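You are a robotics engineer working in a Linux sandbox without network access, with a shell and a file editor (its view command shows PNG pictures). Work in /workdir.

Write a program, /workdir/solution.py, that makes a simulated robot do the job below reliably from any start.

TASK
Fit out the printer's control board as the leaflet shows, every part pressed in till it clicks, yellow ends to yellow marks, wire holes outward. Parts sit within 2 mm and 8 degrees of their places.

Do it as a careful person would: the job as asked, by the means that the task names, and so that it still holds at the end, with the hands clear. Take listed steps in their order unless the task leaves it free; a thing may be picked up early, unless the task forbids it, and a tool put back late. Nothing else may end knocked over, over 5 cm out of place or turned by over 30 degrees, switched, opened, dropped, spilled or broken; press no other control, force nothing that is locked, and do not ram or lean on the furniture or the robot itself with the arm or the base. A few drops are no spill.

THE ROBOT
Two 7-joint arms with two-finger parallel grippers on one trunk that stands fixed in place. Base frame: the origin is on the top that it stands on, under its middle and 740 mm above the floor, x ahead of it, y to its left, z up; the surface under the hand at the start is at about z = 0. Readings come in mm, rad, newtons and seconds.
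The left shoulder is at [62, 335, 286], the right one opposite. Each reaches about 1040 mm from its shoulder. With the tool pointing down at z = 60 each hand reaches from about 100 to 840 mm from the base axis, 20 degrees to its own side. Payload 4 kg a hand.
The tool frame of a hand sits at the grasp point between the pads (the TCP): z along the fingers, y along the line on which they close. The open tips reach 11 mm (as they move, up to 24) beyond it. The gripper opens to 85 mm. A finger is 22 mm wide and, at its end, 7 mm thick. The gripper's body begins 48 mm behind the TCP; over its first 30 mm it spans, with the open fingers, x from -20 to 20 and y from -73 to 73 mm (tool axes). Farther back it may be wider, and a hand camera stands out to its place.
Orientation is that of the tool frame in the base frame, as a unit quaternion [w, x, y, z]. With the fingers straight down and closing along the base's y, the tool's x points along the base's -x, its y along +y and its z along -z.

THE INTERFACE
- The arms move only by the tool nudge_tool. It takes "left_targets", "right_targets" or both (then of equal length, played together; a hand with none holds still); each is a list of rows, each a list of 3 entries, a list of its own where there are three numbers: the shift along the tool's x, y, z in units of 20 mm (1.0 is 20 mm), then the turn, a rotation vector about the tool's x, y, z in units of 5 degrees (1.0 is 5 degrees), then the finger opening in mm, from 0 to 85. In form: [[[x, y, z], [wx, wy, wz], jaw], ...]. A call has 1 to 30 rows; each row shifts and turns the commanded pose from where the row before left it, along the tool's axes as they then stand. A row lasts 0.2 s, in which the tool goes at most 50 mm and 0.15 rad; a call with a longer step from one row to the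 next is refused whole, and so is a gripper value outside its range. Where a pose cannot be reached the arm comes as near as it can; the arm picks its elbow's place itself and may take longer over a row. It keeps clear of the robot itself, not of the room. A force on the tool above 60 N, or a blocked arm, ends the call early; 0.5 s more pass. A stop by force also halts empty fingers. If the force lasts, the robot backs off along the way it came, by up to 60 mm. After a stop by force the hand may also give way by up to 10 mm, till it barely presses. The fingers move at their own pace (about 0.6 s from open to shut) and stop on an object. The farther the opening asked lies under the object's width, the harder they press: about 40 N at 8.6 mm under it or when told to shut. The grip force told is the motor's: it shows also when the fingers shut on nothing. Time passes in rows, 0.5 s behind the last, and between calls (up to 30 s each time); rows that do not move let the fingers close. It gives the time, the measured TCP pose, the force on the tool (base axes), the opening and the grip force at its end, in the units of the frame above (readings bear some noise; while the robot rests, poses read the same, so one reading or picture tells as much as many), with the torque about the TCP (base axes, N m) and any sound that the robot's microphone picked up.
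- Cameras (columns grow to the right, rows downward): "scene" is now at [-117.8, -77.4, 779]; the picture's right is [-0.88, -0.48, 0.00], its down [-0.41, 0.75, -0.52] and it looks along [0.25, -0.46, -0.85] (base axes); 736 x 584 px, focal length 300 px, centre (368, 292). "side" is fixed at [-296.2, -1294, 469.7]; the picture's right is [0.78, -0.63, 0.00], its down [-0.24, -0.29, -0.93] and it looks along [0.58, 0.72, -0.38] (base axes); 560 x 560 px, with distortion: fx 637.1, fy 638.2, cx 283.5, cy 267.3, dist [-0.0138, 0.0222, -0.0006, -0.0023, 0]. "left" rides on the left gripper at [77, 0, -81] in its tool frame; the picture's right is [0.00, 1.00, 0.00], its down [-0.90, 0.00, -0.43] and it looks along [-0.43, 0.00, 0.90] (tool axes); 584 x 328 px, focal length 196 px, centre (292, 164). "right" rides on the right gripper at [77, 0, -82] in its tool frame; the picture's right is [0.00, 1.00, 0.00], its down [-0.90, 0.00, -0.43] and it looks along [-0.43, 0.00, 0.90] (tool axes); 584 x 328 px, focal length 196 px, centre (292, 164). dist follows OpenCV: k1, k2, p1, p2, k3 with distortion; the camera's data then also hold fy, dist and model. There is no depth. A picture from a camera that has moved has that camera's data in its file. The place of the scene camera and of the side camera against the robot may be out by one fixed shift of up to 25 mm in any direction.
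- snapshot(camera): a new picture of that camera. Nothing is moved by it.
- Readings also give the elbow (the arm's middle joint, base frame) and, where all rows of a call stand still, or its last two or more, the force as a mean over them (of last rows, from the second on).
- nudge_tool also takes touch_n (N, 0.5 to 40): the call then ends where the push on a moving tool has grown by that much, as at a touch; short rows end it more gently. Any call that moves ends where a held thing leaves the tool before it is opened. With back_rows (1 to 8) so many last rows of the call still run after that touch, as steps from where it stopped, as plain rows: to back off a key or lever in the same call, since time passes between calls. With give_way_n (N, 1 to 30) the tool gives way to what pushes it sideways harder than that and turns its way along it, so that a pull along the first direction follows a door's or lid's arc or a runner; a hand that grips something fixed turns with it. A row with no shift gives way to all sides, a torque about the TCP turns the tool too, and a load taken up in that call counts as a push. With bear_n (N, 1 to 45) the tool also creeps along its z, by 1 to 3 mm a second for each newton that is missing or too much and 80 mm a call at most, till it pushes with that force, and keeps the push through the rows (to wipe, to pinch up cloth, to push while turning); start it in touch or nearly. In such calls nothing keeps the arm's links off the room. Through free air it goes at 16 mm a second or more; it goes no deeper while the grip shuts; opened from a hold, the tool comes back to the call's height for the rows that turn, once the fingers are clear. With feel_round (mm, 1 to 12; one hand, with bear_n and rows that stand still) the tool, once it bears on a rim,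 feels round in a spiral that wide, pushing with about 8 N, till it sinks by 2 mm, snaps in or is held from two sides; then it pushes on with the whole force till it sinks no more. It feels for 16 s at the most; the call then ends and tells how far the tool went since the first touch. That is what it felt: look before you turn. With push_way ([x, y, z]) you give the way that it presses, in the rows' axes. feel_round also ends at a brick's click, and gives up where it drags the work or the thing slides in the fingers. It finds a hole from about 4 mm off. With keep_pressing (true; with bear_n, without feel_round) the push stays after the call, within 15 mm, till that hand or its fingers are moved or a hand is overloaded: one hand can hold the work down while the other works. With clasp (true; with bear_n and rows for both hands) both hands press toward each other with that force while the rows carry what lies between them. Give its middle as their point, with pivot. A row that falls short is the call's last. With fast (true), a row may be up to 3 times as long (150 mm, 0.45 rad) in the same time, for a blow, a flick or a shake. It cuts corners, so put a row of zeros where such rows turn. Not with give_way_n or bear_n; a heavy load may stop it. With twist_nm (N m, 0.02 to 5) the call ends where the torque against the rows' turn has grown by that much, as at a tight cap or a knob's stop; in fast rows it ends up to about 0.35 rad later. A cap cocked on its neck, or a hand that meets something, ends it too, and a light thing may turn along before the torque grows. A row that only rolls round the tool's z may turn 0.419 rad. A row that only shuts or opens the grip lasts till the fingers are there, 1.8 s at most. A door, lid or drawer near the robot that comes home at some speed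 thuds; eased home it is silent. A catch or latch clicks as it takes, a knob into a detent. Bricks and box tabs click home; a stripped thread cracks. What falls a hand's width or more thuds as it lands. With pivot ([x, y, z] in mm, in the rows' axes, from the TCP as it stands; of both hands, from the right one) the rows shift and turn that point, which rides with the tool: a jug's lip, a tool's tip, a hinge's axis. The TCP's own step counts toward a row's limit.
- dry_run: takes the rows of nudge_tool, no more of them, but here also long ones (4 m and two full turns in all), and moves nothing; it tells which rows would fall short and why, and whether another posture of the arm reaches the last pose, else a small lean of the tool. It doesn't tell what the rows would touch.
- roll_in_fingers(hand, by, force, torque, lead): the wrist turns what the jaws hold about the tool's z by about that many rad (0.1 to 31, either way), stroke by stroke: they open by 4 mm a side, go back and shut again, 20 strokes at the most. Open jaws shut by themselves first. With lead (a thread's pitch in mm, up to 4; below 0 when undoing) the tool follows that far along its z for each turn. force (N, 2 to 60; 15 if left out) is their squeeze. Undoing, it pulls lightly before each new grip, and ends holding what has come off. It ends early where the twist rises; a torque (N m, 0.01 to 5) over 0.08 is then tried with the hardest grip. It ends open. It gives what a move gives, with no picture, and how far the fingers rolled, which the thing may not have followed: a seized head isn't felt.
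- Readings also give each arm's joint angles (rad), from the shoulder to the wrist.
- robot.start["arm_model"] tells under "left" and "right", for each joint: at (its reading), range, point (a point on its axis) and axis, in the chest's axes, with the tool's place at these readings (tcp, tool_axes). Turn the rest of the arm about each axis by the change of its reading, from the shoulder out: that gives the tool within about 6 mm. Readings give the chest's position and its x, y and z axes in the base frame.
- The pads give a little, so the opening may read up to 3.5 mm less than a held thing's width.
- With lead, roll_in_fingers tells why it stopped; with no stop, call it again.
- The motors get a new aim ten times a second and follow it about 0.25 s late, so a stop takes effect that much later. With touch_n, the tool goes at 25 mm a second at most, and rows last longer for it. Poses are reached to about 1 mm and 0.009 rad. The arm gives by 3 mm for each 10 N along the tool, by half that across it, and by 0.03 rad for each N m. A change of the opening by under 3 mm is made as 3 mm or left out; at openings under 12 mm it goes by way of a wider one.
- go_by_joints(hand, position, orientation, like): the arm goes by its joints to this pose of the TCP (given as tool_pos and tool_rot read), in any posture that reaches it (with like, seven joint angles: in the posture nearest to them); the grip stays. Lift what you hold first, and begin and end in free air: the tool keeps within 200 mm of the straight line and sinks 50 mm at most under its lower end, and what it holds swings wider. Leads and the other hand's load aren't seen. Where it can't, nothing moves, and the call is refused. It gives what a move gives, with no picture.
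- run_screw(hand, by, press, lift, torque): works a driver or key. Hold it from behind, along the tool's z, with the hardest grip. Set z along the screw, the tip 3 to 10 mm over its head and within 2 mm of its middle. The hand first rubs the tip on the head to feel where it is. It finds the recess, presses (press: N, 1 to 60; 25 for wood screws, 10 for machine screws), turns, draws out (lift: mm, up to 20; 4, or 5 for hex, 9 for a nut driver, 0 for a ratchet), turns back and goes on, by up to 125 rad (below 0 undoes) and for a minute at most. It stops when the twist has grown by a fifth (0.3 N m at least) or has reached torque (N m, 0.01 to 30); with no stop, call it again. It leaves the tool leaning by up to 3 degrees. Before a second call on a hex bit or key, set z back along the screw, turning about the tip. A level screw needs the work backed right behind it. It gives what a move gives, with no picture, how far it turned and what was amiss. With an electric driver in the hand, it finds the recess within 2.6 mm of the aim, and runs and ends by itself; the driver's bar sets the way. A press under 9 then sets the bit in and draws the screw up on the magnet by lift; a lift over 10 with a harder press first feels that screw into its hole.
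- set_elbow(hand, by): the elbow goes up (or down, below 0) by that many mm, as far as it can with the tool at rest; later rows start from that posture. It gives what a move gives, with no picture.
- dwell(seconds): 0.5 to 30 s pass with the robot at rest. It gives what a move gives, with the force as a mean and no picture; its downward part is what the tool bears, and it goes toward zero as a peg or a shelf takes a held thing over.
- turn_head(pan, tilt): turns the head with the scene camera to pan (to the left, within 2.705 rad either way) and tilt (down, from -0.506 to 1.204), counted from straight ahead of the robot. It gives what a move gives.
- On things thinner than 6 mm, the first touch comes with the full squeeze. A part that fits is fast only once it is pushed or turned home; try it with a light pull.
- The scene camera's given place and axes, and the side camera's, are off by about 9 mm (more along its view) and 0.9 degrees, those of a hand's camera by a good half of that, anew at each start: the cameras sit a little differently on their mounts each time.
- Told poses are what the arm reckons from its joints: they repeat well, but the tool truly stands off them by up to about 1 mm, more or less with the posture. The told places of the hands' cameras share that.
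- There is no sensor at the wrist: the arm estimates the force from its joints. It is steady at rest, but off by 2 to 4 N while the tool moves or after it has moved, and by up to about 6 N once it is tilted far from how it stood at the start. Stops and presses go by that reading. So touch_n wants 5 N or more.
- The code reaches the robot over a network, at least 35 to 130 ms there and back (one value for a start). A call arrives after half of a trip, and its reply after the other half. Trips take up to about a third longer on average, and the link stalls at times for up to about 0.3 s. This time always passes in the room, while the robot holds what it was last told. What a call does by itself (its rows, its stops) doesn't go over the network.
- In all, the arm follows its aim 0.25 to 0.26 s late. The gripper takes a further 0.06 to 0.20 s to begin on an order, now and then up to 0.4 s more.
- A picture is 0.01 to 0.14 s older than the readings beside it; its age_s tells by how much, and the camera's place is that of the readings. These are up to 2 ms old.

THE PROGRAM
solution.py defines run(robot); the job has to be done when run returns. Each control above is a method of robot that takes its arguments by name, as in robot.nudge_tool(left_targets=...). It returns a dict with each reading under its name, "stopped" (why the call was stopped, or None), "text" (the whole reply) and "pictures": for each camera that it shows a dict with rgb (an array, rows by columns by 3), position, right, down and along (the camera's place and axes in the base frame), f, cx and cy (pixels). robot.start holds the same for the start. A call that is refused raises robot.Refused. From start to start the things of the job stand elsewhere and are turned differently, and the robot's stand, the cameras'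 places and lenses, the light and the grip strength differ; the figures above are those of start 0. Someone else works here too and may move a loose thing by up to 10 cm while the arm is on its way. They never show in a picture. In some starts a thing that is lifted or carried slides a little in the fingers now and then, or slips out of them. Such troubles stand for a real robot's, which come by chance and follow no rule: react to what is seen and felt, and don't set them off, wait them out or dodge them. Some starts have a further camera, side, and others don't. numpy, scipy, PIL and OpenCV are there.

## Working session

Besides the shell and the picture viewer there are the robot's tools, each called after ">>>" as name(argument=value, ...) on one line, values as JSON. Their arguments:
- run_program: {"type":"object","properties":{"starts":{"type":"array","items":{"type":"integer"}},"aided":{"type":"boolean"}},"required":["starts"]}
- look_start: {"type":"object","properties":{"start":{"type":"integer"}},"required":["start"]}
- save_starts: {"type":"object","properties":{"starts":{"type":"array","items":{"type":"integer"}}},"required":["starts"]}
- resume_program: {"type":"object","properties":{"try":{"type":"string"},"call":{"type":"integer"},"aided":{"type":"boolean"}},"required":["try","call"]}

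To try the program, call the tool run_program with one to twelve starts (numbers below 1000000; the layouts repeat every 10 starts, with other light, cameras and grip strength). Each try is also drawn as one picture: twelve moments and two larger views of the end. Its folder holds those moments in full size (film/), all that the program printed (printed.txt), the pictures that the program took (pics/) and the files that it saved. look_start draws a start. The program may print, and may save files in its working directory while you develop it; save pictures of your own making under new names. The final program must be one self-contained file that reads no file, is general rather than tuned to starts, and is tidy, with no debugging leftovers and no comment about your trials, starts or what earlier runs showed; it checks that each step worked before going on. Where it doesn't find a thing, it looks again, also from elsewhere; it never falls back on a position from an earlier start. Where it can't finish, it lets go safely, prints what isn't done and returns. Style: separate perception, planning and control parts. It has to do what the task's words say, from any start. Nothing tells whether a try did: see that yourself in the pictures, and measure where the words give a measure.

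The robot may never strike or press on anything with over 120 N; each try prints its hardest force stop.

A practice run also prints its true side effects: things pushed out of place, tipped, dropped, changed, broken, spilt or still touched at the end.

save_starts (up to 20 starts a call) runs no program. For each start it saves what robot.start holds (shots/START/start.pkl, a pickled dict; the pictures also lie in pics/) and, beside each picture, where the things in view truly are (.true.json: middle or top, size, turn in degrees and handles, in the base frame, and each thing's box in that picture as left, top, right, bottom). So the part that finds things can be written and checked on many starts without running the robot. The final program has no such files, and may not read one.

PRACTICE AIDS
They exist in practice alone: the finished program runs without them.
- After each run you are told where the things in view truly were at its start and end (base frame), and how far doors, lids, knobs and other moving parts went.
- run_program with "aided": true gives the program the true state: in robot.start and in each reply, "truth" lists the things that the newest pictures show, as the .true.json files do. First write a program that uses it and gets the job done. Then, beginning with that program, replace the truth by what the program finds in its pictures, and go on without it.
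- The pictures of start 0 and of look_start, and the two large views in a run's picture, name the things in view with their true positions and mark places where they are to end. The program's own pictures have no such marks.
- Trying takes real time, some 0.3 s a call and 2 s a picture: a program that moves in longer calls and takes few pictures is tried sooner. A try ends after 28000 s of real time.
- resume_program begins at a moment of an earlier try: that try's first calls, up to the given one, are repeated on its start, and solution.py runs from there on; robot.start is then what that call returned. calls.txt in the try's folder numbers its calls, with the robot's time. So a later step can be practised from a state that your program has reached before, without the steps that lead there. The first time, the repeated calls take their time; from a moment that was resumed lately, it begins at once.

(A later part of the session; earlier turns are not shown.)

```bash
cd /workdir; cat src/g_moves*
```

```text
# ======================================================================================
# Planning: moves that take a part from where it lies to its seat
# ======================================================================================

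PICK_OPENING, NARROW_OPENING, RELEASE_OPENING = 6.0, 2.5, 2.5
EXTRA_MOVE = 3.0
YAWS = np.array([turn(EZ, a) for a in range(0, 360, 15)])


@dataclass(eq=False)
class Part:
    """A part on the bench. Till it is read from near by it has no kind: it is the blob seen from `distance`.

    It is `checked` once it has been looked at for its own sake where it is now, and `sure` if that left no doubt.
    """
    pose: np.ndarray = None
    size: np.ndarray = None
    likeness: dict = None
    distance: float = np.inf
    kind: Kind = None
    seat: Seat = None
    checked: bool = False
    sure: bool = False
    failures: list = field(default_factory=list)

    def take(self, blob):
        self.pose, self.size, self.kind, self.distance = blob.pose, blob.size, None, blob.distance
        self.likeness = {kind: blob.likeness(kind) for kind in KINDS}
        return self

    def forget(self):
        """Keeps only that something lies here."""
        if self.kind:
            (x, y), size, angle = cv2.minAreaRect(self.hull[:, :2].astype(np.float32))
            z = 9 if self.centre[2] < BOARD_HEIGHT else self.centre[2]
            self.pose, self.size = shift(x, y, z) @ turn(EZ, angle + 90 * (size[0] > size[1])), np.sort(size)
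            self.likeness = {kind: float(kind is self.kind) for kind in KINDS}
        self.kind, self.seat, self.distance, self.checked, self.sure = None, None, np.inf, False, False

    @property
    def name(self):
        return self.kind.name if self.kind else 'unread part'

    @property
    def hull(self):
        if self.kind:
            return apply(self.pose, self.kind.hull)
        return apply(self.pose, np.where(CORNER_BITS, np.r_[self.size / 2, 3], np.r_[-self.size / 2, -9]))

    @property
    def centre(self):
        return apply(self.pose, self.kind.middle) if self.kind else self.pose[:3, 3]

    @property
    def long(self):
        return self.kind is BRIDGE if self.kind else self.size[1] > LONGEST_SMALL_PART

    def fills_place_of(self, other):
        """Whether another entry can only be this part once more."""
        if self.long and other.long:
            return np.linalg.norm(self.centre - other.centre) < 90
        return not other.long and self.solids().clearance(np.r_[other.centre, 0] - [(0, 0, 0, 0), (0, 0, 5, 0)]).min() < 0

    def solids(self):
        if self.kind is None:
            half = self.size / 2 + 3
            return Solids.block((*-half, -9), (*half, 31 if self.long else 15), self.pose)
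        if self.seat or self.long:
            return Solids.of(self.kind.body, self.pose)
        return Solids.block(self.kind.shape.outline[0] - 0.7, self.kind.shape.outline[-1] + 0.7, self.pose)


@dataclass
class Bench:
    """All that is known of the bench: tall furniture, the board, the holders, the parts and bare spots."""
    furniture: Solids
    board: np.ndarray = None
    holders: list = field(default_factory=list)
    parts: list = field(default_factory=list)
    spots: np.ndarray = None

    def loose(self):
        return [part for part in self.parts if not part.seat]

    def seated(self):
        return [part for part in self.parts if part.seat]

    def is_filled(self, seat):
        return any(part.seat is seat for part in self.parts)

    def clutter(self, without=None):
        groups = [part.solids() for part in self.parts if part is not without] + [Solids.of(HOLDER, at) for at in self.holders]
        if self.board is not None:
            groups += [Solids.of(PLATE, self.board), Solids.of(BOARD, self.board)]
        return Solids(item for solids in groups for item in solids.items)

    def board_shape(self, without=None):
        return board_with(tuple(part.seat for part in self.seated() if part is not without))

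    def backdrops(self, kind):
        """Grounds to show a held part against, as (points, what to keep off): the pink holders for a pale part, else bare top."""
        top = np.c_[self.spots, np.zeros(len(self.spots))], self.clutter() + self.furniture
        if not kind.pale or not self.holders:
            return [top]
        points = np.vstack([apply(at, [(0, y, HOLDER.high[0, 2]) for y in (-30, 0, 30)]) for at in self.holders])
        return [(points, replace(self, holders=[]).clutter()), top]

    def beside_board(self, point, distance):
        return bool(Solids.of(PLATE, self.board).clearance(np.r_[point[:2], 0, 0], 999)[()] < distance)

    def scenery(self, part):
        """What has to be drawn behind a part that lies on the board or close to it."""
        return [(PLATE, self.board), (self.board_shape(part), self.board)] * self.beside_board(part.centre, 30)


@dataclass
class Move:
    """One pick and place: the part goes from `start` to `end`, into the seat if one is given."""
    hand: str
    grasp: Grasp
    start: np.ndarray
    end: np.ndarray
    cost: float
    seat: Seat = None
    opening: float = PICK_OPENING
    rough: bool = False


def bench_top(at):
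    """The top near a pose. The finger tips may come closer to it than to other things."""
    return Solids.block((-160, -160, -30), (160, 160, -1.1), shift(at[0, 3], at[1, 3], 0))


def hover_over(tools):
    return shift(0, 0, 4) @ tools @ shift(0, 0, -32)


def way_up(part, clutter):
    """Shifts, one after the other, that lift a lying part without catching it under something."""
    points = np.vstack([part.hull, part.solids().corners().reshape(-1, 3)]) if part.long else part.hull
    near = clutter.near(part.centre, np.linalg.norm(points - part.centre, axis=1).max() + 45)

    def depth(aside):
        way = np.vstack([np.linspace((0, 0, 0), aside, 12), aside + np.arange(1, 35)[:, None] * EZ])
        return np.maximum(0.6 - near.clearance(np.c_[points, np.zeros(len(points))] + np.c_[way, np.zeros(len(way))][:, None]).min(1), 0).sum()
    sides = [np.zeros(3)] + [turn(EZ, a)[:3, 0] * mm + (0, 0, 1.5) for mm in (5, 10, 16) for a in range(0, 360, 45)]
    aside = min(sides, key=lambda side: depth(side) + 0.3 * np.linalg.norm(side))
    return [aside] * bool(aside.any()) + [45 * EZ]


def has_room(tool, gap, clutter, margin=0.0):
    """Whether the hand fits at a pose, and on its way back from there."""
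    tools = np.array([blend(tool, hover_over(tool), share) for share in (0, 0.2, 0.4)])
    return bool(clutter.clearance(placed(hand_balls(gap), tools)).min() > margin)


def release_opening(tool, width, clutter):
    """How far each finger may open in a seat."""
    return next((opening for opening in (6.0, 5.0, 4.0) if has_room(tool, width + 2 * opening, clutter, 1.8)), RELEASE_OPENING)


def body_balls(gap):
    balls = hand_balls(gap)
    return balls[balls[:, 3] > 0]


def clears_top(tool, gap):
    balls = placed(body_balls(gap), tool)
    return (balls[:, 2] - balls[:, 3]).min() > 3


def both_ways(found):
    return [grasp for one in found for grasp in (one, one.flipped())]


@functools.lru_cache(maxsize=None)
def turnovers(kind, first, second):
    """Grasps that take a part from one of its rests to another, on the open bench."""
    rests = kind.steady_rests[first], kind.steady_rests[second]
    found = grasps(kind, [(rest, bench_top(rest), PICK_OPENING) for rest in rests])
    return [g for g in both_ways(found) if all(clears_top(rest @ g.tool, g.handle.width + 12) for rest in rests)]


class Planner:
    """Judges holds on one part, and spots for it."""

    def __init__(self, bench, motions, hand_costs, part):
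        self.bench, self.motions, self.hand_costs = bench, motions, hand_costs
        self.part, self.kind, self.clutter = part, part.kind, bench.clutter(without=part)
        self.posts = np.vstack([HEAD_POST] + [motion.chain.column for motion in motions.values()])

    def strain(self, hand, tools, gap):
        """For tool poses, a cost that grows as the hand gets cramped; infinite where it doesn't fit."""
        motion, out = self.motions[hand], np.full(len(tools), np.inf)
        slack = np.minimum(motion.chain.wrist_slack(tools), motion.chain.wrist_slack(hover_over(tools)))
        keep = np.flatnonzero(slack > 0)
        if len(keep):
            body = body_balls(gap)
            balls = np.concatenate([placed(body, tools[keep]), placed(body[body[:, 3] > 10], hover_over(tools[keep]))], 1)
            low = np.minimum(self.clutter.clearance(balls, 12).min(1), (balls[..., 2] - balls[..., 3]).min(1))
            tall = np.minimum(self.bench.furniture.clearance(balls).min(1), ball_gaps(balls, motion.other))
            tall = np.minimum(tall, ball_gaps(balls, motion.chain.column))
            cost = sum(np.maximum(1 - room / ample, 0) ** 2 for room, ample in ((low, 8), (tall, 35), (slack[keep], 30)))
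            out[keep] = np.where((low > 1.5) & (tall > 7), 2 * cost, np.inf)
        return out

    def effort(self, hand, tool):
        """A cost for the arm's posture at a grasp and over it; infinite where it has none."""
        there = self.motions[hand].awkwardness(tool)
        return there if np.isinf(there) else (there + self.motions[hand].awkwardness(hover_over(tool))) / 3

    def _own_cost(self, hand, grasp):
        """A grasp's cost, raised where one like it has failed on this part."""
        like = [move for move in self.part.failures if move and move.hand == hand and apart(move.grasp.tool, grasp.tool)[1] < 14]
        return grasp.cost + self.hand_costs[hand] + 1.5 * len(like)

    def _spots(self):
        """Bare points with room round them, from the board outward."""
        spots = np.c_[self.bench.spots, np.zeros((len(self.bench.spots), 2))]
        room = (self.clutter + self.bench.furniture).clearance(spots + (0, 0, 8, 0), 150)
        spots = spots[(room > (30 if self.part.long else 40)) & (ball_gaps(spots[:, None], self.posts) > 55), :3]
        return spots[np.argsort(np.linalg.norm(spots - self.bench.board[:3, 3], axis=1))]

    def _places(self, hand, grasp, rest, balls):
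        """Poses on the open bench at which a hand can let go of the part, and their costs. `rest` is one over the origin."""
        spots = self._spots[self.motions[hand].chain.in_range(self._spots)]
        if not len(spots):
            return np.zeros((0, 4, 4)), np.zeros(0)
        poses = np.concatenate([shift(spot) @ YAWS @ rest for spot in spots[np.unique(np.geomspace(1, len(spots), 36).astype(int) - 1)]])
        balls = placed(balls, poses)
        room = np.minimum((self.clutter + self.bench.furniture).clearance(balls).min(1), ball_gaps(balls, self.posts) - 10)
        cost = np.where(room > 14, np.linalg.norm(poses[:, :2, 3] - self.bench.board[:2, 3], axis=1) / 500, np.inf)
        cost += self.strain(hand, poses @ grasp.tool, grasp.handle.width + 2 * PICK_OPENING)
        return poses[np.isfinite(cost)], cost[np.isfinite(cost)]


class ShiftPlanner(Planner):
    """Finds a rough hold on a small part that offers no clean grasp, or is hard to read, and an open spot to take it to."""

    HOLDS = np.array(list(itertools.product(range(-60, 61, 10), (-7, 0, 7), (1.2, 3, 5, 8))))
    TOOLS = np.array([tool_pointing(0, lean) @ shift(across, 0, deep) for lean, across, deep in HOLDS])
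    COSTS = (HOLDS[:, 0] / 50) ** 2 + np.abs(HOLDS[:, 1]) / 10 + 4 / HOLDS[:, 2]

    def _holds(self, opening):
        """Rated (cost, hand, grasp) with the fingers round the part, closing in any level direction."""
        part, rated = self.part, []
        middle = apply(part.pose, part.kind.weight_at) if part.kind else part.centre - 4 * EZ
        near = self.clutter.near(middle, 120)
        for yaw in YAWS:
            extent = (part.hull - middle) @ yaw[:3, 1]
            width = np.ptp(extent)
            tools = shift(middle) @ yaw @ shift(0, extent.min() + width / 2, 0) @ self.TOOLS @ shift(0, 0, -tip_reach(0.7 * width))
            costs = np.where(placed(finger_balls(0.7 * width), tools)[..., 2].min(1) > 0.7, self.COSTS + width / 10, np.inf)
            keep = np.flatnonzero(np.isfinite(costs))
            if len(keep):
                balls = np.concatenate([placed(finger_balls(gap), tools[keep]) for gap in (width + 2 * opening, 0.85 * width)]
                                       + [placed(finger_balls(width + 2 * opening), hover_over(tools[keep]) @ shift(0, 0, 20))], 1)
                costs[keep] += margin_cost(near.clearance(balls, 4).min(1))
            for hand in HANDS:
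                total = costs.copy()
                total[np.isfinite(costs)] += self.strain(hand, tools[np.isfinite(costs)], width + 2 * opening)
                found = [Grasp(Handle(1, (0, 0, 0), (0, width, 0)), inverse(part.pose) @ tools[i], total[i])
                         for i in np.argsort(total)[:16:3] if np.isfinite(total[i])]
                rated += [(self._own_cost(hand, grasp), hand, grasp) for grasp in found]
        return sorted(rated, key=lambda hold: hold[0])

    def next_move(self):
        part, best = self.part, None
        rest = shift(-part.centre[0], -part.centre[1], -part.hull[:, 2].min()) @ part.pose
        for opening in (PICK_OPENING, NARROW_OPENING):
            for cost, hand, grasp in self._holds(opening):
                if best and cost > best.cost - 1.5:
                    break
                cost += self.effort(hand, part.pose @ grasp.tool)
                if np.isinf(cost):
                    continue
                lifted = shift(0, 0, max(0, 1 - placed(finger_balls(0.7 * grasp.handle.width), rest @ grasp.tool)[:, 2].min())) @ rest
                poses, costs = self._places(hand, grasp, lifted, np.array([(*apply(inverse(part.pose), part.centre), 18)]))
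                for i in np.argsort(costs)[:6]:
                    total = cost + costs[i] + self.effort(hand, poses[i] @ grasp.tool)
                    if total < (best.cost if best else np.inf):
                        best = Move(hand, grasp, part.pose, poses[i], total, None, opening, True)
            if best:
                break
        return best


class MovePlanner(Planner):
    """Finds the next move of a part that has been read: into its seat, or to a spot where it can be taken better."""

    def __init__(self, bench, motions, hand_costs, part, seat):
        super().__init__(bench, motions, hand_costs, part)
        self.seat, self.goals = seat, [bench.board @ seat.pose @ turn(EZ, a) for a in (0, 180)[:1 + self.kind.reversible]]

    def _rate(self, hand, found, at, opening):
        tools = np.array([at @ grasp.tool for grasp in found]).reshape(-1, 4, 4)
        widths = np.array([grasp.handle.width for grasp in found])
        costs = np.zeros(len(found))
        for width in set(widths):
            costs[widths == width] = self.strain(hand, tools[widths == width], width + 2 * opening)
        return costs

    def _options(self, found, ends, hands=HANDS, count=5):
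        """The best few (cost, hand, grasp) that fit at all the ends (pose, opening)."""
        rated = []
        for hand in hands:
            costs = np.array([self._own_cost(hand, grasp) for grasp in found]) + sum(self._rate(hand, found, *end) for end in ends)
            rated += [(cost, hand, grasp) for cost, grasp in zip(costs, found) if np.isfinite(cost)]
        rated.sort(key=lambda option: option[0])
        best = []
        for cost, hand, grasp in rated:
            if len(best) == count and cost > best[-1][0] - 0.3:
                break
            cost += sum(self.effort(hand, at @ grasp.tool) for at, _ in ends)
            if np.isfinite(cost):
                best = sorted(best + [(cost, hand, grasp)], key=lambda option: option[0])[:count]
        return best

    def _here(self, opening):
        return self.part.pose, self.clutter + bench_top(self.part.pose), opening

    def _direct(self, opening):
        moves = []
        for goal in self.goals:
            found = both_ways(grasps(self.kind, [self._here(opening), (goal, self.clutter, RELEASE_OPENING)], seating=True))
            for cost, hand, grasp in self._options(found, [(self.part.pose, opening), (goal, RELEASE_OPENING)], count=1):
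                moves.append(Move(hand, grasp, self.part.pose, goal, cost, self.seat, opening))
        return min(moves, key=lambda move: move.cost, default=None)

    def _onward(self):
        """For each steady rest the best ways on from it: (cost to the end, hand, grasp)."""
        rests = self.kind.steady_rests
        ways = [[] for _ in rests]
        for rest, out in zip(rests, ways):
            for goal in self.goals:
                found = grasps(self.kind, [(rest, bench_top(rest), PICK_OPENING), (goal, self.clutter, RELEASE_OPENING)], seating=True)
                found = [g for g in both_ways(found) if clears_top(rest @ g.tool, g.handle.width + 12)]
                for hand in HANDS:
                    out += self._options(found, [(goal, RELEASE_OPENING)], [hand], 3)
        finish = [min(out, key=lambda way: way[0], default=None) for out in ways]
        for first, second in itertools.product(range(len(rests)), repeat=2):
            if finish[second]:
                cost, hand, _ = finish[second]
                ways[first] += [(cost + EXTRA_MOVE + g.cost, hand, g) for g in turnovers(self.kind, first, second)[:3]]
        return [sorted(out, key=lambda way: way[0])[:7] for out in ways]

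    def _set_down(self, hand, grasp, rest, ways):
        """The best (cost, pose) for laying the part down so that one of the ways on can follow."""
        poses, cost = self._places(hand, grasp, rest, self.kind.balls())
        if not len(poses):
            return None
        best = None
        for onward, next_hand, next_grasp in ways:
            if best and onward + cost.min() > best[0] - 0.2:
                break
            total = cost + onward + sum(self.strain(next_hand, turned @ next_grasp.tool, next_grasp.handle.width + 12) / 2
                                        for turned in (poses @ shift(-3, -3, 0), poses @ shift(3, 3, 0)))
            for i in np.argsort(total)[:10]:
                least = best[0] - 0.1 if best else np.inf
                if total[i] < least:
                    total[i] += self.effort(hand, poses[i] @ grasp.tool) + self.effort(next_hand, poses[i] @ next_grasp.tool)
                if total[i] < least:
                    best = total[i], poses[i]
        return best

    def _staged(self, opening, to_beat):
        firsts, best = [], None
        for rest, ways in zip(self.kind.steady_rests, self._onward):
            if ways and EXTRA_MOVE + ways[0][0] < to_beat:
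                found = both_ways(grasps(self.kind, [self._here(opening), (rest, bench_top(rest), PICK_OPENING)]))
                found = [g for g in found if clears_top(rest @ g.tool, g.handle.width + 12)]
                for hand in HANDS:
                    firsts += [(EXTRA_MOVE + cost, hand, grasp, rest, ways)
                               for cost, _, grasp in self._options(found, [(self.part.pose, opening)], [hand], 2)]
        for cost, hand, grasp, rest, ways in sorted(firsts, key=lambda first: first[0] + first[4][0][0]):
            if cost + ways[0][0] > (best.cost - 0.6 if best else to_beat):
                break
            place = self._set_down(hand, grasp, rest, ways)
            if place and cost + place[0] < (best.cost if best else to_beat):
                best = Move(hand, grasp, self.part.pose, place[1], cost + place[0], None, opening)
        return best

    def move_aside(self):
        """A move that takes the part out of another's way."""
        return self._staged(PICK_OPENING, np.inf) or self._staged(NARROW_OPENING, np.inf)

    def next_move(self):
        """A part that doesn't lie flat on the bench is laid down there first, where its pose can be read finely."""
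        flat = resting(self.kind, self.part.pose, [0.0, HOLDER.high[0, 2]], 2) is not None
        for opening in (PICK_OPENING, NARROW_OPENING):
            direct = self._direct(opening)
            if direct and not flat:
                direct.cost += 2 * EXTRA_MOVE
            if direct and direct.cost < EXTRA_MOVE + 1:
                return direct
            move = self._staged(opening, direct.cost if direct else np.inf) or direct
            if move:
                return move
        return None
```

```bash
cd /workdir; cat src/f_plan*; cat src/a_base*
```

```text
# ======================================================================================
# Planning: the arms, the room they move in, and ways through it
# ======================================================================================

HANDS = ('left', 'right')
PAD_WIDTH, PAD_LENGTH, PAD_THICK = 22.0, 37.5, 7.0
CLUTTER_TOP = 62.0
HEAD_POST = np.array([(0, 0, 20, 58)] + [(x, 0, 88, 40) for x in (-90, -60, -30, 0, 25, 48)]
                     + [(0, 0, z, 27) for z in range(115, 800, 30)], float)


def finger_balls(gap):
    """The fingers with their links as balls (x, y, z, radius) in the tool frame."""
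    y, z = gap / 2, tip_reach(gap)
    across = np.linspace(-11, 11, 7)
    balls = [(x, y + dy, z, 0) for x in across for dy in (0.8, PAD_THICK)]
    balls += [(x, y + dy, z - back, 0) for x in (-11, 11) for dy in (0.8, PAD_THICK) for back in (5, 10, 16, 23, 30, 37)]
    for side in (-1, 1):
        balls += [(5 * side, y + 7, z - 24, 6), (6 * side, y + 11, z - 34, 7), (12 * side, y + 7.5, z - 46, 8),
                  (9 * side, y + 25, z - 51, 8), (9 * side, 52 + y / 4, -62, 11), (9 * side, 50, -85, 14)]
    return np.vstack([balls, np.array(balls) * (1, -1, 1, 1)])


def hand_balls(gap):
    body = [(0, y, -69, 22) for y in (-24, 0, 24)] + [(0, 0, z, 43) for z in (-112, -145)]
    body += [(x, y, z, 13) for x, z in ((88, -84), (68, -95)) for y in (-11, 11)] + [(48, 0, -112, 16)]
    body += [(x, y, z, 11) for x, z in ((-41, -88), (-51, -112)) for y in (-12, 12)]
    body += [(52, y, -166, 22) for y in (-26, 0, 26)] + [(0, 0, z, 45) for z in (-185, -225, -265, -309)]
    return np.vstack([finger_balls(gap), body])


def placed(balls, at):
    """Balls carried by one pose or by a stack of poses."""
    centres = balls[:, :3] @ np.swapaxes(at[..., :3, :3], -1, -2) + at[..., None, :3, 3]
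    return np.concatenate([centres, np.broadcast_to(balls[:, 3:], centres.shape[:-1] + (1,))], -1)


class Solids:
    """Turned boxes, for asking how far balls keep clear of them."""

    def __init__(self, items=()):
        self.items = list(items)
        self.to_box = np.array([inverse(at) for at, _ in self.items], np.float32).reshape(-1, 4, 4)
        self.half = np.array([half for _, half in self.items], np.float32).reshape(-1, 3)

    def __add__(self, other):
        return Solids(self.items + other.items)

    @staticmethod
    def block(low, high, at=np.eye(4)):
        low, high = np.asarray(low, float), np.asarray(high, float)
        return Solids([(at @ shift((low + high) / 2), (high - low) / 2)])

    @staticmethod
    def of(shape, at):
        return Solids((at @ shift((low + high) / 2), (high - low) / 2)
                      for low, high in zip(shape.low, shape.high) if min(high - low) > 0.8)

    def corners(self):
        return np.array([apply(at, (2 * CORNER_BITS - 1) * half) for at, half in self.items]).reshape(-1, 8, 3)

    def near(self, point, distance):
        if not self.items:
            return self
        return Solids(itertools.compress(self.items, self._distances(np.array([point]), slice(None))[0] < distance))

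    def _distances(self, points, which):
        to_box = self.to_box[which]
        local = (points.astype(np.float32) @ to_box[:, :3, :3].reshape(-1, 3).T).reshape(len(points), -1, 3)
        out = np.abs(local + to_box[:, :3, 3]) - self.half[which]
        x, y, z = np.moveaxis(out, -1, 0)
        inside = np.minimum(np.maximum(np.maximum(x, y), z), 0)
        return np.sqrt(np.maximum(x, 0) ** 2 + np.maximum(y, 0) ** 2 + np.maximum(z, 0) ** 2) + inside

    def clearance(self, balls, enough=40.0):
        """For each ball the gap to the nearest box, up to `enough`."""
        flat = balls.reshape(-1, 4)
        out = np.full(len(flat), enough)
        if self.items and len(flat):
            middle = (flat[:, :3].min(0) + flat[:, :3].max(0)) / 2
            span = (np.linalg.norm(flat[:, :3] - middle, axis=1) + flat[:, 3]).max()
            near = self._distances(middle[None], slice(None))[0] < span + enough
            for i in range(0, len(flat) if near.any() else 0, 4000):
                part = flat[i:i + 4000]
                out[i:i + 4000] = np.minimum(self._distances(part[:, :3], near).min(1) - part[:, 3], enough)
        return out.reshape(balls.shape[:-1])


def ball_gaps(a, b):
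    """Least gap between the sets of balls a[..., n, 4] and b[..., m, 4]."""
    d = a[..., :, None, :3] - b[..., None, :, :3]
    return (np.sqrt((d * d).sum(-1)) - a[..., :, None, 3] - b[..., None, :, 3]).min((-1, -2))


class Chain:
    """Kinematics of one arm, from the robot's own model of it."""

    SWIVELS = np.radians([-70, -50, -32, -15, 0, 15, 32, 50, 70])

    def __init__(self, model, chest):
        points = np.vstack([model['point'], model['tcp']]).astype(float)
        axes, tool = np.array(model['axis'], float), np.array(model['tool_axes']).T
        for i, angle in enumerate(model['at']):
            rot = Rotation.from_rotvec(-unit(axes[i]) * angle).as_matrix()
            points[i + 1:] = (points[i + 1:] - points[i]) @ rot.T + points[i]
            axes[i + 1:], tool = axes[i + 1:] @ rot.T, rot @ tool
        self.points, self.axes, self.tool = points + chest, np.round(axes), np.round(tool)
        self.limits = np.array(model['range'])
        self.shoulder = np.r_[self.points[0, :2], self.points[1, 2]]
        self.upper, self.fore, self.wrist = np.diff(self.points[1::2, 2])
        self.column = np.array([(*self.shoulder[:2], z, 47) for z in range(0, 150, 21)]
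                               + [(*self.shoulder[:2], z, 58) for z in (185, 235, 286)], float)
        self._cross = [np.cross(np.eye(3), axis) for axis in self.axes]

    def forward(self, q):
        """Joint points, joint axes and tool poses for a stack of postures."""
        q = np.atleast_2d(q)
        rot, points, axes = np.tile(np.eye(3), (len(q), 1, 1)), [np.tile(self.points[0], (len(q), 1))], []
        for i, k in enumerate(self._cross):
            axes.append(rot @ self.axes[i])
            rot = rot @ (np.eye(3) + np.sin(q[:, i, None, None]) * k + (1 - np.cos(q[:, i, None, None])) * (k @ k))
            points.append(points[-1] + rot @ (self.points[i + 1] - self.points[i]))
        tools = np.tile(np.eye(4), (len(q), 1, 1))
        tools[:, :3, :3], tools[:, :3, 3] = rot @ self.tool, points[-1]
        return np.stack(points, 1), np.stack(axes, 1), tools

    def refine(self, q, goal, rounds=3):
        """Nearby postures that reach the goal, and which of them do."""
        q = np.atleast_2d(q)
        for i in range(rounds + 1):
            points, axes, tools = self.forward(q)
            spin = goal[..., :3, :3] @ np.swapaxes(tools[:, :3, :3], 1, 2)
            miss = np.c_[(goal[..., :3, 3] - points[:, 7]) / 300, Rotation.from_matrix(spin).as_rotvec()]
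            if i < rounds:
                j = np.concatenate([np.cross(axes, points[:, 7:] - points[:, :7]) / 300, axes], 2)
                q = q + (j @ np.linalg.solve(np.swapaxes(j, 1, 2) @ j + 1e-4 * np.eye(6), miss[..., None]))[..., 0]
        return q, np.abs(miss).max(1) < 0.004

    def give(self, q):
        """The matrix that takes a force on the tool to how far the springy joints let it move."""
        points, axes, _ = self.forward(q)
        levers = np.cross(axes[0, :6], points[0, 7] - points[0, :6])
        return 0.45e-6 * levers.T @ levers + 0.05 * np.eye(3)

    def slack(self, q):
        """Distance of each posture from the nearest joint limit, or from a stretched elbow."""
        return np.minimum(np.minimum(q - self.limits[:, 0], self.limits[:, 1] - q).min(-1), q[..., 3] - 0.2)

    def wrist_slack(self, tools):
        """How far the wrist stays inside its range of distances from the shoulder."""
        d = np.linalg.norm(tools[..., :3, 3] - self.wrist * tools[..., :3, 2] - self.shoulder, axis=-1)
        return np.minimum(d - 264, self.upper + self.fore - 12 - d)

    def in_range(self, points):
        return np.abs(np.linalg.norm(points[:, :2] - self.shoulder[:2], axis=1) - 410) < 290

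    def postures(self, goal):
        """Elbow-up postures for a tool pose."""
        if self.wrist_slack(goal) < 0:
            return np.zeros((0, 7))
        line = goal[:3, 3] - self.wrist * goal[:3, 2] - self.shoulder
        d, n = np.linalg.norm(line), unit(line)
        up = unit(EZ - n[2] * n)
        along = (self.upper ** 2 - self.fore ** 2 + d * d) / (2 * d)
        elbow = along * n + np.sqrt(self.upper ** 2 - along ** 2) * (
            np.cos(self.SWIVELS)[:, None] * up + np.sin(self.SWIVELS)[:, None] * np.cross(n, up))
        upper, fore = elbow / self.upper, (line - elbow) / self.fore
        hinge = np.cross(upper, fore)
        hinge /= np.linalg.norm(hinge, axis=1, keepdims=True)
        shoulder, forearm = (np.stack([np.cross(hinge, z), hinge, z], 2) for z in (upper, fore))
        wrist = np.swapaxes(forearm, 1, 2) @ goal[:3, :3] @ self.tool.T

        def zyz(m, s):
            return np.c_[np.arctan2(s * m[:, 1, 2], s * m[:, 0, 2]), s * np.arccos(np.clip(m[:, 2, 2], -1, 1)),
                         np.arctan2(s * m[:, 2, 1], -s * m[:, 2, 0])]
        bend = np.arccos((upper * fore).sum(1))
        q = np.vstack([np.c_[zyz(shoulder, a), bend, zyz(wrist, b)] for a in (1, -1) for b in (1, -1)])
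        q = q * self.axes.sum(1)
        q = q[(self.slack(q) > 0) & (np.abs(q[:, 2]) < 2.0)]
        if len(q):
            q, reached = self.refine(q, goal)
            q = q[reached & (self.slack(q) > 0.05)]
        return q

    def split(self, start, goal):
        """Postures on the straight way in joint space, between which the tool strays little."""
        q = np.linspace(start, goal, 9)
        at = self.forward(q)[0][:, 7]
        stray = np.linalg.norm(at - np.linspace(at[0], at[-1], 9), axis=1).max()
        if stray < 110 and at[:, 2].min() > at[[0, -1], 2].min() - 25 and np.abs(goal - start).max() < 2.6:
            return [goal]
        via = max(q[[4, 3, 5]], key=lambda posture: min(self.bend(posture), 0.2))
        return self.split(start, via) + self.split(via, goal)

    @staticmethod
    def bend(q):
        """How far shoulder and wrist are from straight, where a pose no longer tells the posture."""
        return np.minimum(np.abs(q[..., 1]), np.abs(q[..., 5]))

    def link_balls(self, points):
        """Upper arm and forearm as balls, for a stack of joint points."""
        balls = [np.c_[points[:, a] + s * (points[:, b] - points[:, a]), np.full(len(points), r)]
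                 for a, b, s, r in [(1, 3, s, 54) for s in (.25, .42, .6, .8)] + [(1, 3, 1, 66)]
                 + [(3, 5, s, 50) for s in (.2, .4, .6, .8)] + [(3, 5, 1, 58)]]
        return np.stack(balls, 1)


class Motion:
    """Ways for one arm past the furniture, the things on the bench, the robot's body and the other arm."""

    random = np.random.default_rng(0)
    BEHIND = Solids.block((-900, -5, 0), (-40, 5, 1500)) + Solids.block((-900, -1500, 0), (-420, 1500, 1500))
    HIGHEST_TOOL = 720

    def __init__(self, chain, furniture, clutter, other_arm, gap, load=None):
        self.chain, self.furniture, self.clutter, self.other = chain, furniture + self.BEHIND, clutter, other_arm
        hand = hand_balls(gap)
        tips = np.array([(x, s * (gap / 2 + 3.5), tip_reach(gap) - back, 8)
                         for x in (-6, 6) for s in (-1, 1) for back in (4, 16, 30)])
        self.hand = np.vstack([hand[hand[:, 3] > 7], tips] + ([] if load is None else [load]))

    def arm_room(self, q):
        """Least gap of the upper arm and forearm to anything."""
        points, _, tools = self.chain.forward(q)
        links = self.chain.link_balls(points)
        hand = placed(self.hand[self.hand[:, 2] > -250], tools)
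        return np.min([self.furniture.clearance(links).min(1), (links[..., 2] - links[..., 3]).min(1) - 50,
                       ball_gaps(links, self.other), ball_gaps(links[:, 6:], self.chain.column),
                       ball_gaps(hand, links[:, :3])], axis=0)

    def hand_room(self, tools, low=False):
        """Least gap of the hand; unless it works `low`, it has to stay above all that lies on the bench."""
        hand = placed(self.hand, np.asarray(tools))
        height = (hand[..., 2] - hand[..., 3]).min(1)
        below = np.minimum(height, self.clutter.clearance(hand).min(1)) if low else height - CLUTTER_TOP
        return np.min([self.furniture.clearance(hand).min(1), ball_gaps(hand, self.other),
                       ball_gaps(hand, self.chain.column), below], axis=0)

    def room(self, q):
        tools = self.chain.forward(q)[2]
        return np.min([self.arm_room(q), self.hand_room(tools), self.HIGHEST_TOOL - tools[:, 2, 3]], axis=0)

    def _rated(self, goal, margin):
        """The postures that reach a pose with room to spare, and how awkward each is."""
        q = self.chain.postures(goal)
        room = self.arm_room(q) if len(q) else np.zeros(0)
        q, room = q[room > margin], room[room > margin]
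        return q, (1 - room / 40 + 10 * np.maximum(0, 0.3 - self.chain.slack(q)) + 3 * np.maximum(0, 0.3 - self.chain.bend(q))
                   + 3 * np.maximum(0, np.abs(q[:, 4]) - 1.7))

    def awkwardness(self, goal, margin=10):
        """Of the best posture for a pose; infinite if there is none."""
        return self._rated(goal, margin)[1].min(initial=np.inf)

    def ranked(self, goal, q_now):
        """Postures for a pose, the best first."""
        q, cost = self._rated(goal, 10)
        if not len(q):
            return q
        return q[np.argsort(cost + np.abs(q - q_now) @ (0.25, 0.25, 0.25, 0.25, 0.25, 0.25, 0.06) - self.chain.forward(q)[0][:, 3, 2] / 80)]

    def follow(self, q, tools):
        """The posture at the end of a list of tool poses, or None where the arm can't keep up."""
        out, least = [q], min(0.03, self.chain.slack(q) - 0.03)
        for tool in tools:
            q, reached = self.chain.refine(q, tool)
            if not reached[0] or self.chain.slack(q)[0] < least or np.abs(q[0] - out[-1]).max() > 0.6:
                return None
            out.append(q[0])
        return out[-1] if self.arm_room(np.array(out[1:])).min() > 3 else None

    def line_free(self, a, b, margin=10):
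        """Whether the hand can go straight from a to b, never much nearer to things than at its ends."""
        tools = np.array([a] + straight(a, b, 8))
        room = self.hand_room(tools, low=True)
        away = 2.5 * np.arange(len(tools))
        need = np.minimum(margin, np.minimum(room[0] - 1.5 + away, room[-1] - 1.5 + away[::-1]))
        return bool((room >= need).all())

    def way_out(self, tool, q):
        """A pose above the clutter that the hand reaches in a straight line, with its posture."""
        if self.hand_room([tool])[0] > 18:
            return tool, q
        ways = [EZ, unit(EZ - tool[:3, 2]), -tool[:3, 2]]
        ways += [unit(EZ + slope * turn(EZ, a)[:3, 0]) for slope in (0.5, 1.5) for a in range(0, 360, 45)]
        lengths = np.arange(10, 190, 10)
        for need in (22, 12):
            for way in ways:
                ends = np.array([shift(way * length) @ tool for length in lengths])
                free = ends[self.hand_room(ends) > need]
                if len(free) and self.line_free(tool, free[0]):
                    end = self.follow(q, straight(tool, free[0]))
                    if end is not None:
                        return free[0], end
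        return None

    def plan(self, tool, q, goal):
        """Legs from here to the goal: ('line', pose) or ('swing', postures). None if there is no way."""
        mm, degrees = apart(tool, goal)
        if mm < 280 and degrees < 50 and self.line_free(tool, goal):
            end = self.follow(q, straight(tool, goal))
            if end is not None and (self.chain.slack(end) > 0.15 or mm + degrees < 40):
                return [('line', goal)]
        leave = self.way_out(tool, q)
        for posture in self.ranked(goal, q)[:6] if leave else ():
            arrive = self.way_out(goal, posture)
            route = arrive and self.route(leave[1], arrive[1])
            if route:
                return [('line', leave[0])] * (leave[0] is not tool) + [('swing', route), ('line', goal)]
        return None

    def _open(self, a, b, needs):
        """Whether the straight way between two postures is free; less room is asked near its given ends."""
        q = np.linspace(a, b, int(np.abs(b - a).max() / 0.06) + 2)
        need = np.min([room + 60 * np.abs(q - end).max(1) for end, room in needs] + [np.full(len(q), 25)], axis=0)
        return bool((self.room(q[::4]) >= need[::4]).all() and (self.room(q) >= need).all())

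    def _detours(self, start, goal):
        """Postures to try on the way: first with the hand farther out and higher, then ever wider at random."""
        for out, share in itertools.product((1, 2, 3, 4), (0.5, 0.05, 0.95)):
            q = start + share * (goal - start)
            yield q - np.array([0, 0.1, 0, 0.15, 0, 0, 0]) * out
            yield q - np.array([0.2 * np.sign(q[0]), 0.05, 0.25 * q[2], 0.15, 0, 0, 0]) * out
        for spread in np.linspace(0.15, 1.3, 150):
            yield start + self.random.uniform(0, 1) * (goal - start) + self.random.normal(0, spread, 7)

    def route(self, start, goal):
        """Postures from start to goal with free straight ways between them, or None."""
        needs = [(q, min(room, 25) - 8) for q, room in zip((start, goal), self.room(np.array([start, goal])))]
        if self._open(start, goal, needs):
            return [goal]
        trees = [[[start]], [[goal]]]
        for q in self._detours(start, goal):
            q = np.clip(q, self.chain.limits[:, 0] + 0.1, self.chain.limits[:, 1] - 0.1)
            if self.chain.slack(q) < 0.05 or self.chain.bend(q) < 0.12 or self.room(q)[0] < 28:
                continue
            links = []
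            for tree in trees:
                nearest = sorted(tree, key=lambda branch: np.abs(branch[-1] - q).sum())[:2]
                parent = next((branch for branch in nearest if self._open(branch[-1], q, needs)), None)
                if parent:
                    tree.append(parent + [q])
                    links.append(parent)
            if len(links) == 2:
                return self._shortened(links[0] + [q] + links[1][::-1], needs)[1:]
        return None

    def _shortened(self, route, needs):
        for i in range(len(route) - 2, 0, -1):
            if self._open(route[i - 1], route[i + 1], needs):
                del route[i]
        return route
"""Fits out the printer's control board: drivers, fuses, relay, radio, terminal blocks, fan bridge.

Parts of the program, in order: geometry, shapes of the things, perception, planning, control.
Lengths are in mm. A pose is a 4x4 matrix; a part's own z points up when it sits on the board.
"""
import contextlib
import functools
import itertools
from dataclasses import dataclass, field, replace

import cv2
import numpy as np
from scipy import ndimage
from scipy.optimize import least_squares
from scipy.spatial import ConvexHull
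from scipy.spatial.transform import Rotation

# ======================================================================================
# Geometry
# ======================================================================================

EX, EY, EZ = np.eye(3)


def pose(rot=None, pos=(0, 0, 0)):
    out = np.eye(4)
    if rot is not None:
        out[:3, :3] = rot
    out[:3, 3] = pos
    return out


def shift(x, y=None, z=None):
    return pose(pos=x if y is None else (x, y, z))


def turn(axis, degrees):
    return pose(Rotation.from_rotvec(np.asarray(axis, float) * np.radians(degrees)).as_matrix())


def inverse(t):
    return pose(t[:3, :3].T, -t[:3, :3].T @ t[:3, 3])


def apply(t, points):
    return np.asarray(points) @ t[:3, :3].T + t[:3, 3]


def twist(v):
    """The pose of a small motion: a shift, then a rotation vector."""
    return pose(Rotation.from_rotvec(v[3:]).as_matrix(), v[:3])


def untwist(t):
    return np.r_[t[:3, 3], Rotation.from_matrix(t[:3, :3]).as_rotvec()]


def apart(a, b):
    """Distance in mm and angle in degrees between two poses."""
    v = untwist(inverse(a) @ b)
    return np.linalg.norm(v[:3]), np.degrees(np.linalg.norm(v[3:]))


def blend(a, b, share):
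    rot = Rotation.from_matrix(a[:3, :3].T @ b[:3, :3]).as_rotvec()
    return pose(a[:3, :3] @ Rotation.from_rotvec(rot * share).as_matrix(),
                a[:3, 3] + share * (b[:3, 3] - a[:3, 3]))


def straight(a, b, step=45.0):
    """Poses along the straight way from a to b, `step` mm or its like in turn apart."""
    mm, degrees = apart(a, b)
    count = int(max(mm, degrees * 5.6) / step) + 1
    return [blend(a, b, (i + 1) / count) for i in range(count)]


def unit(v):
    return v / np.linalg.norm(v)


def tool_pointing(azimuth, lean):
    """Tool with its camera on the side `azimuth`; lean > 0 tips the wrist toward the camera."""
    return turn(EZ, azimuth) @ turn(EY, lean) @ turn(EX, 180)
```

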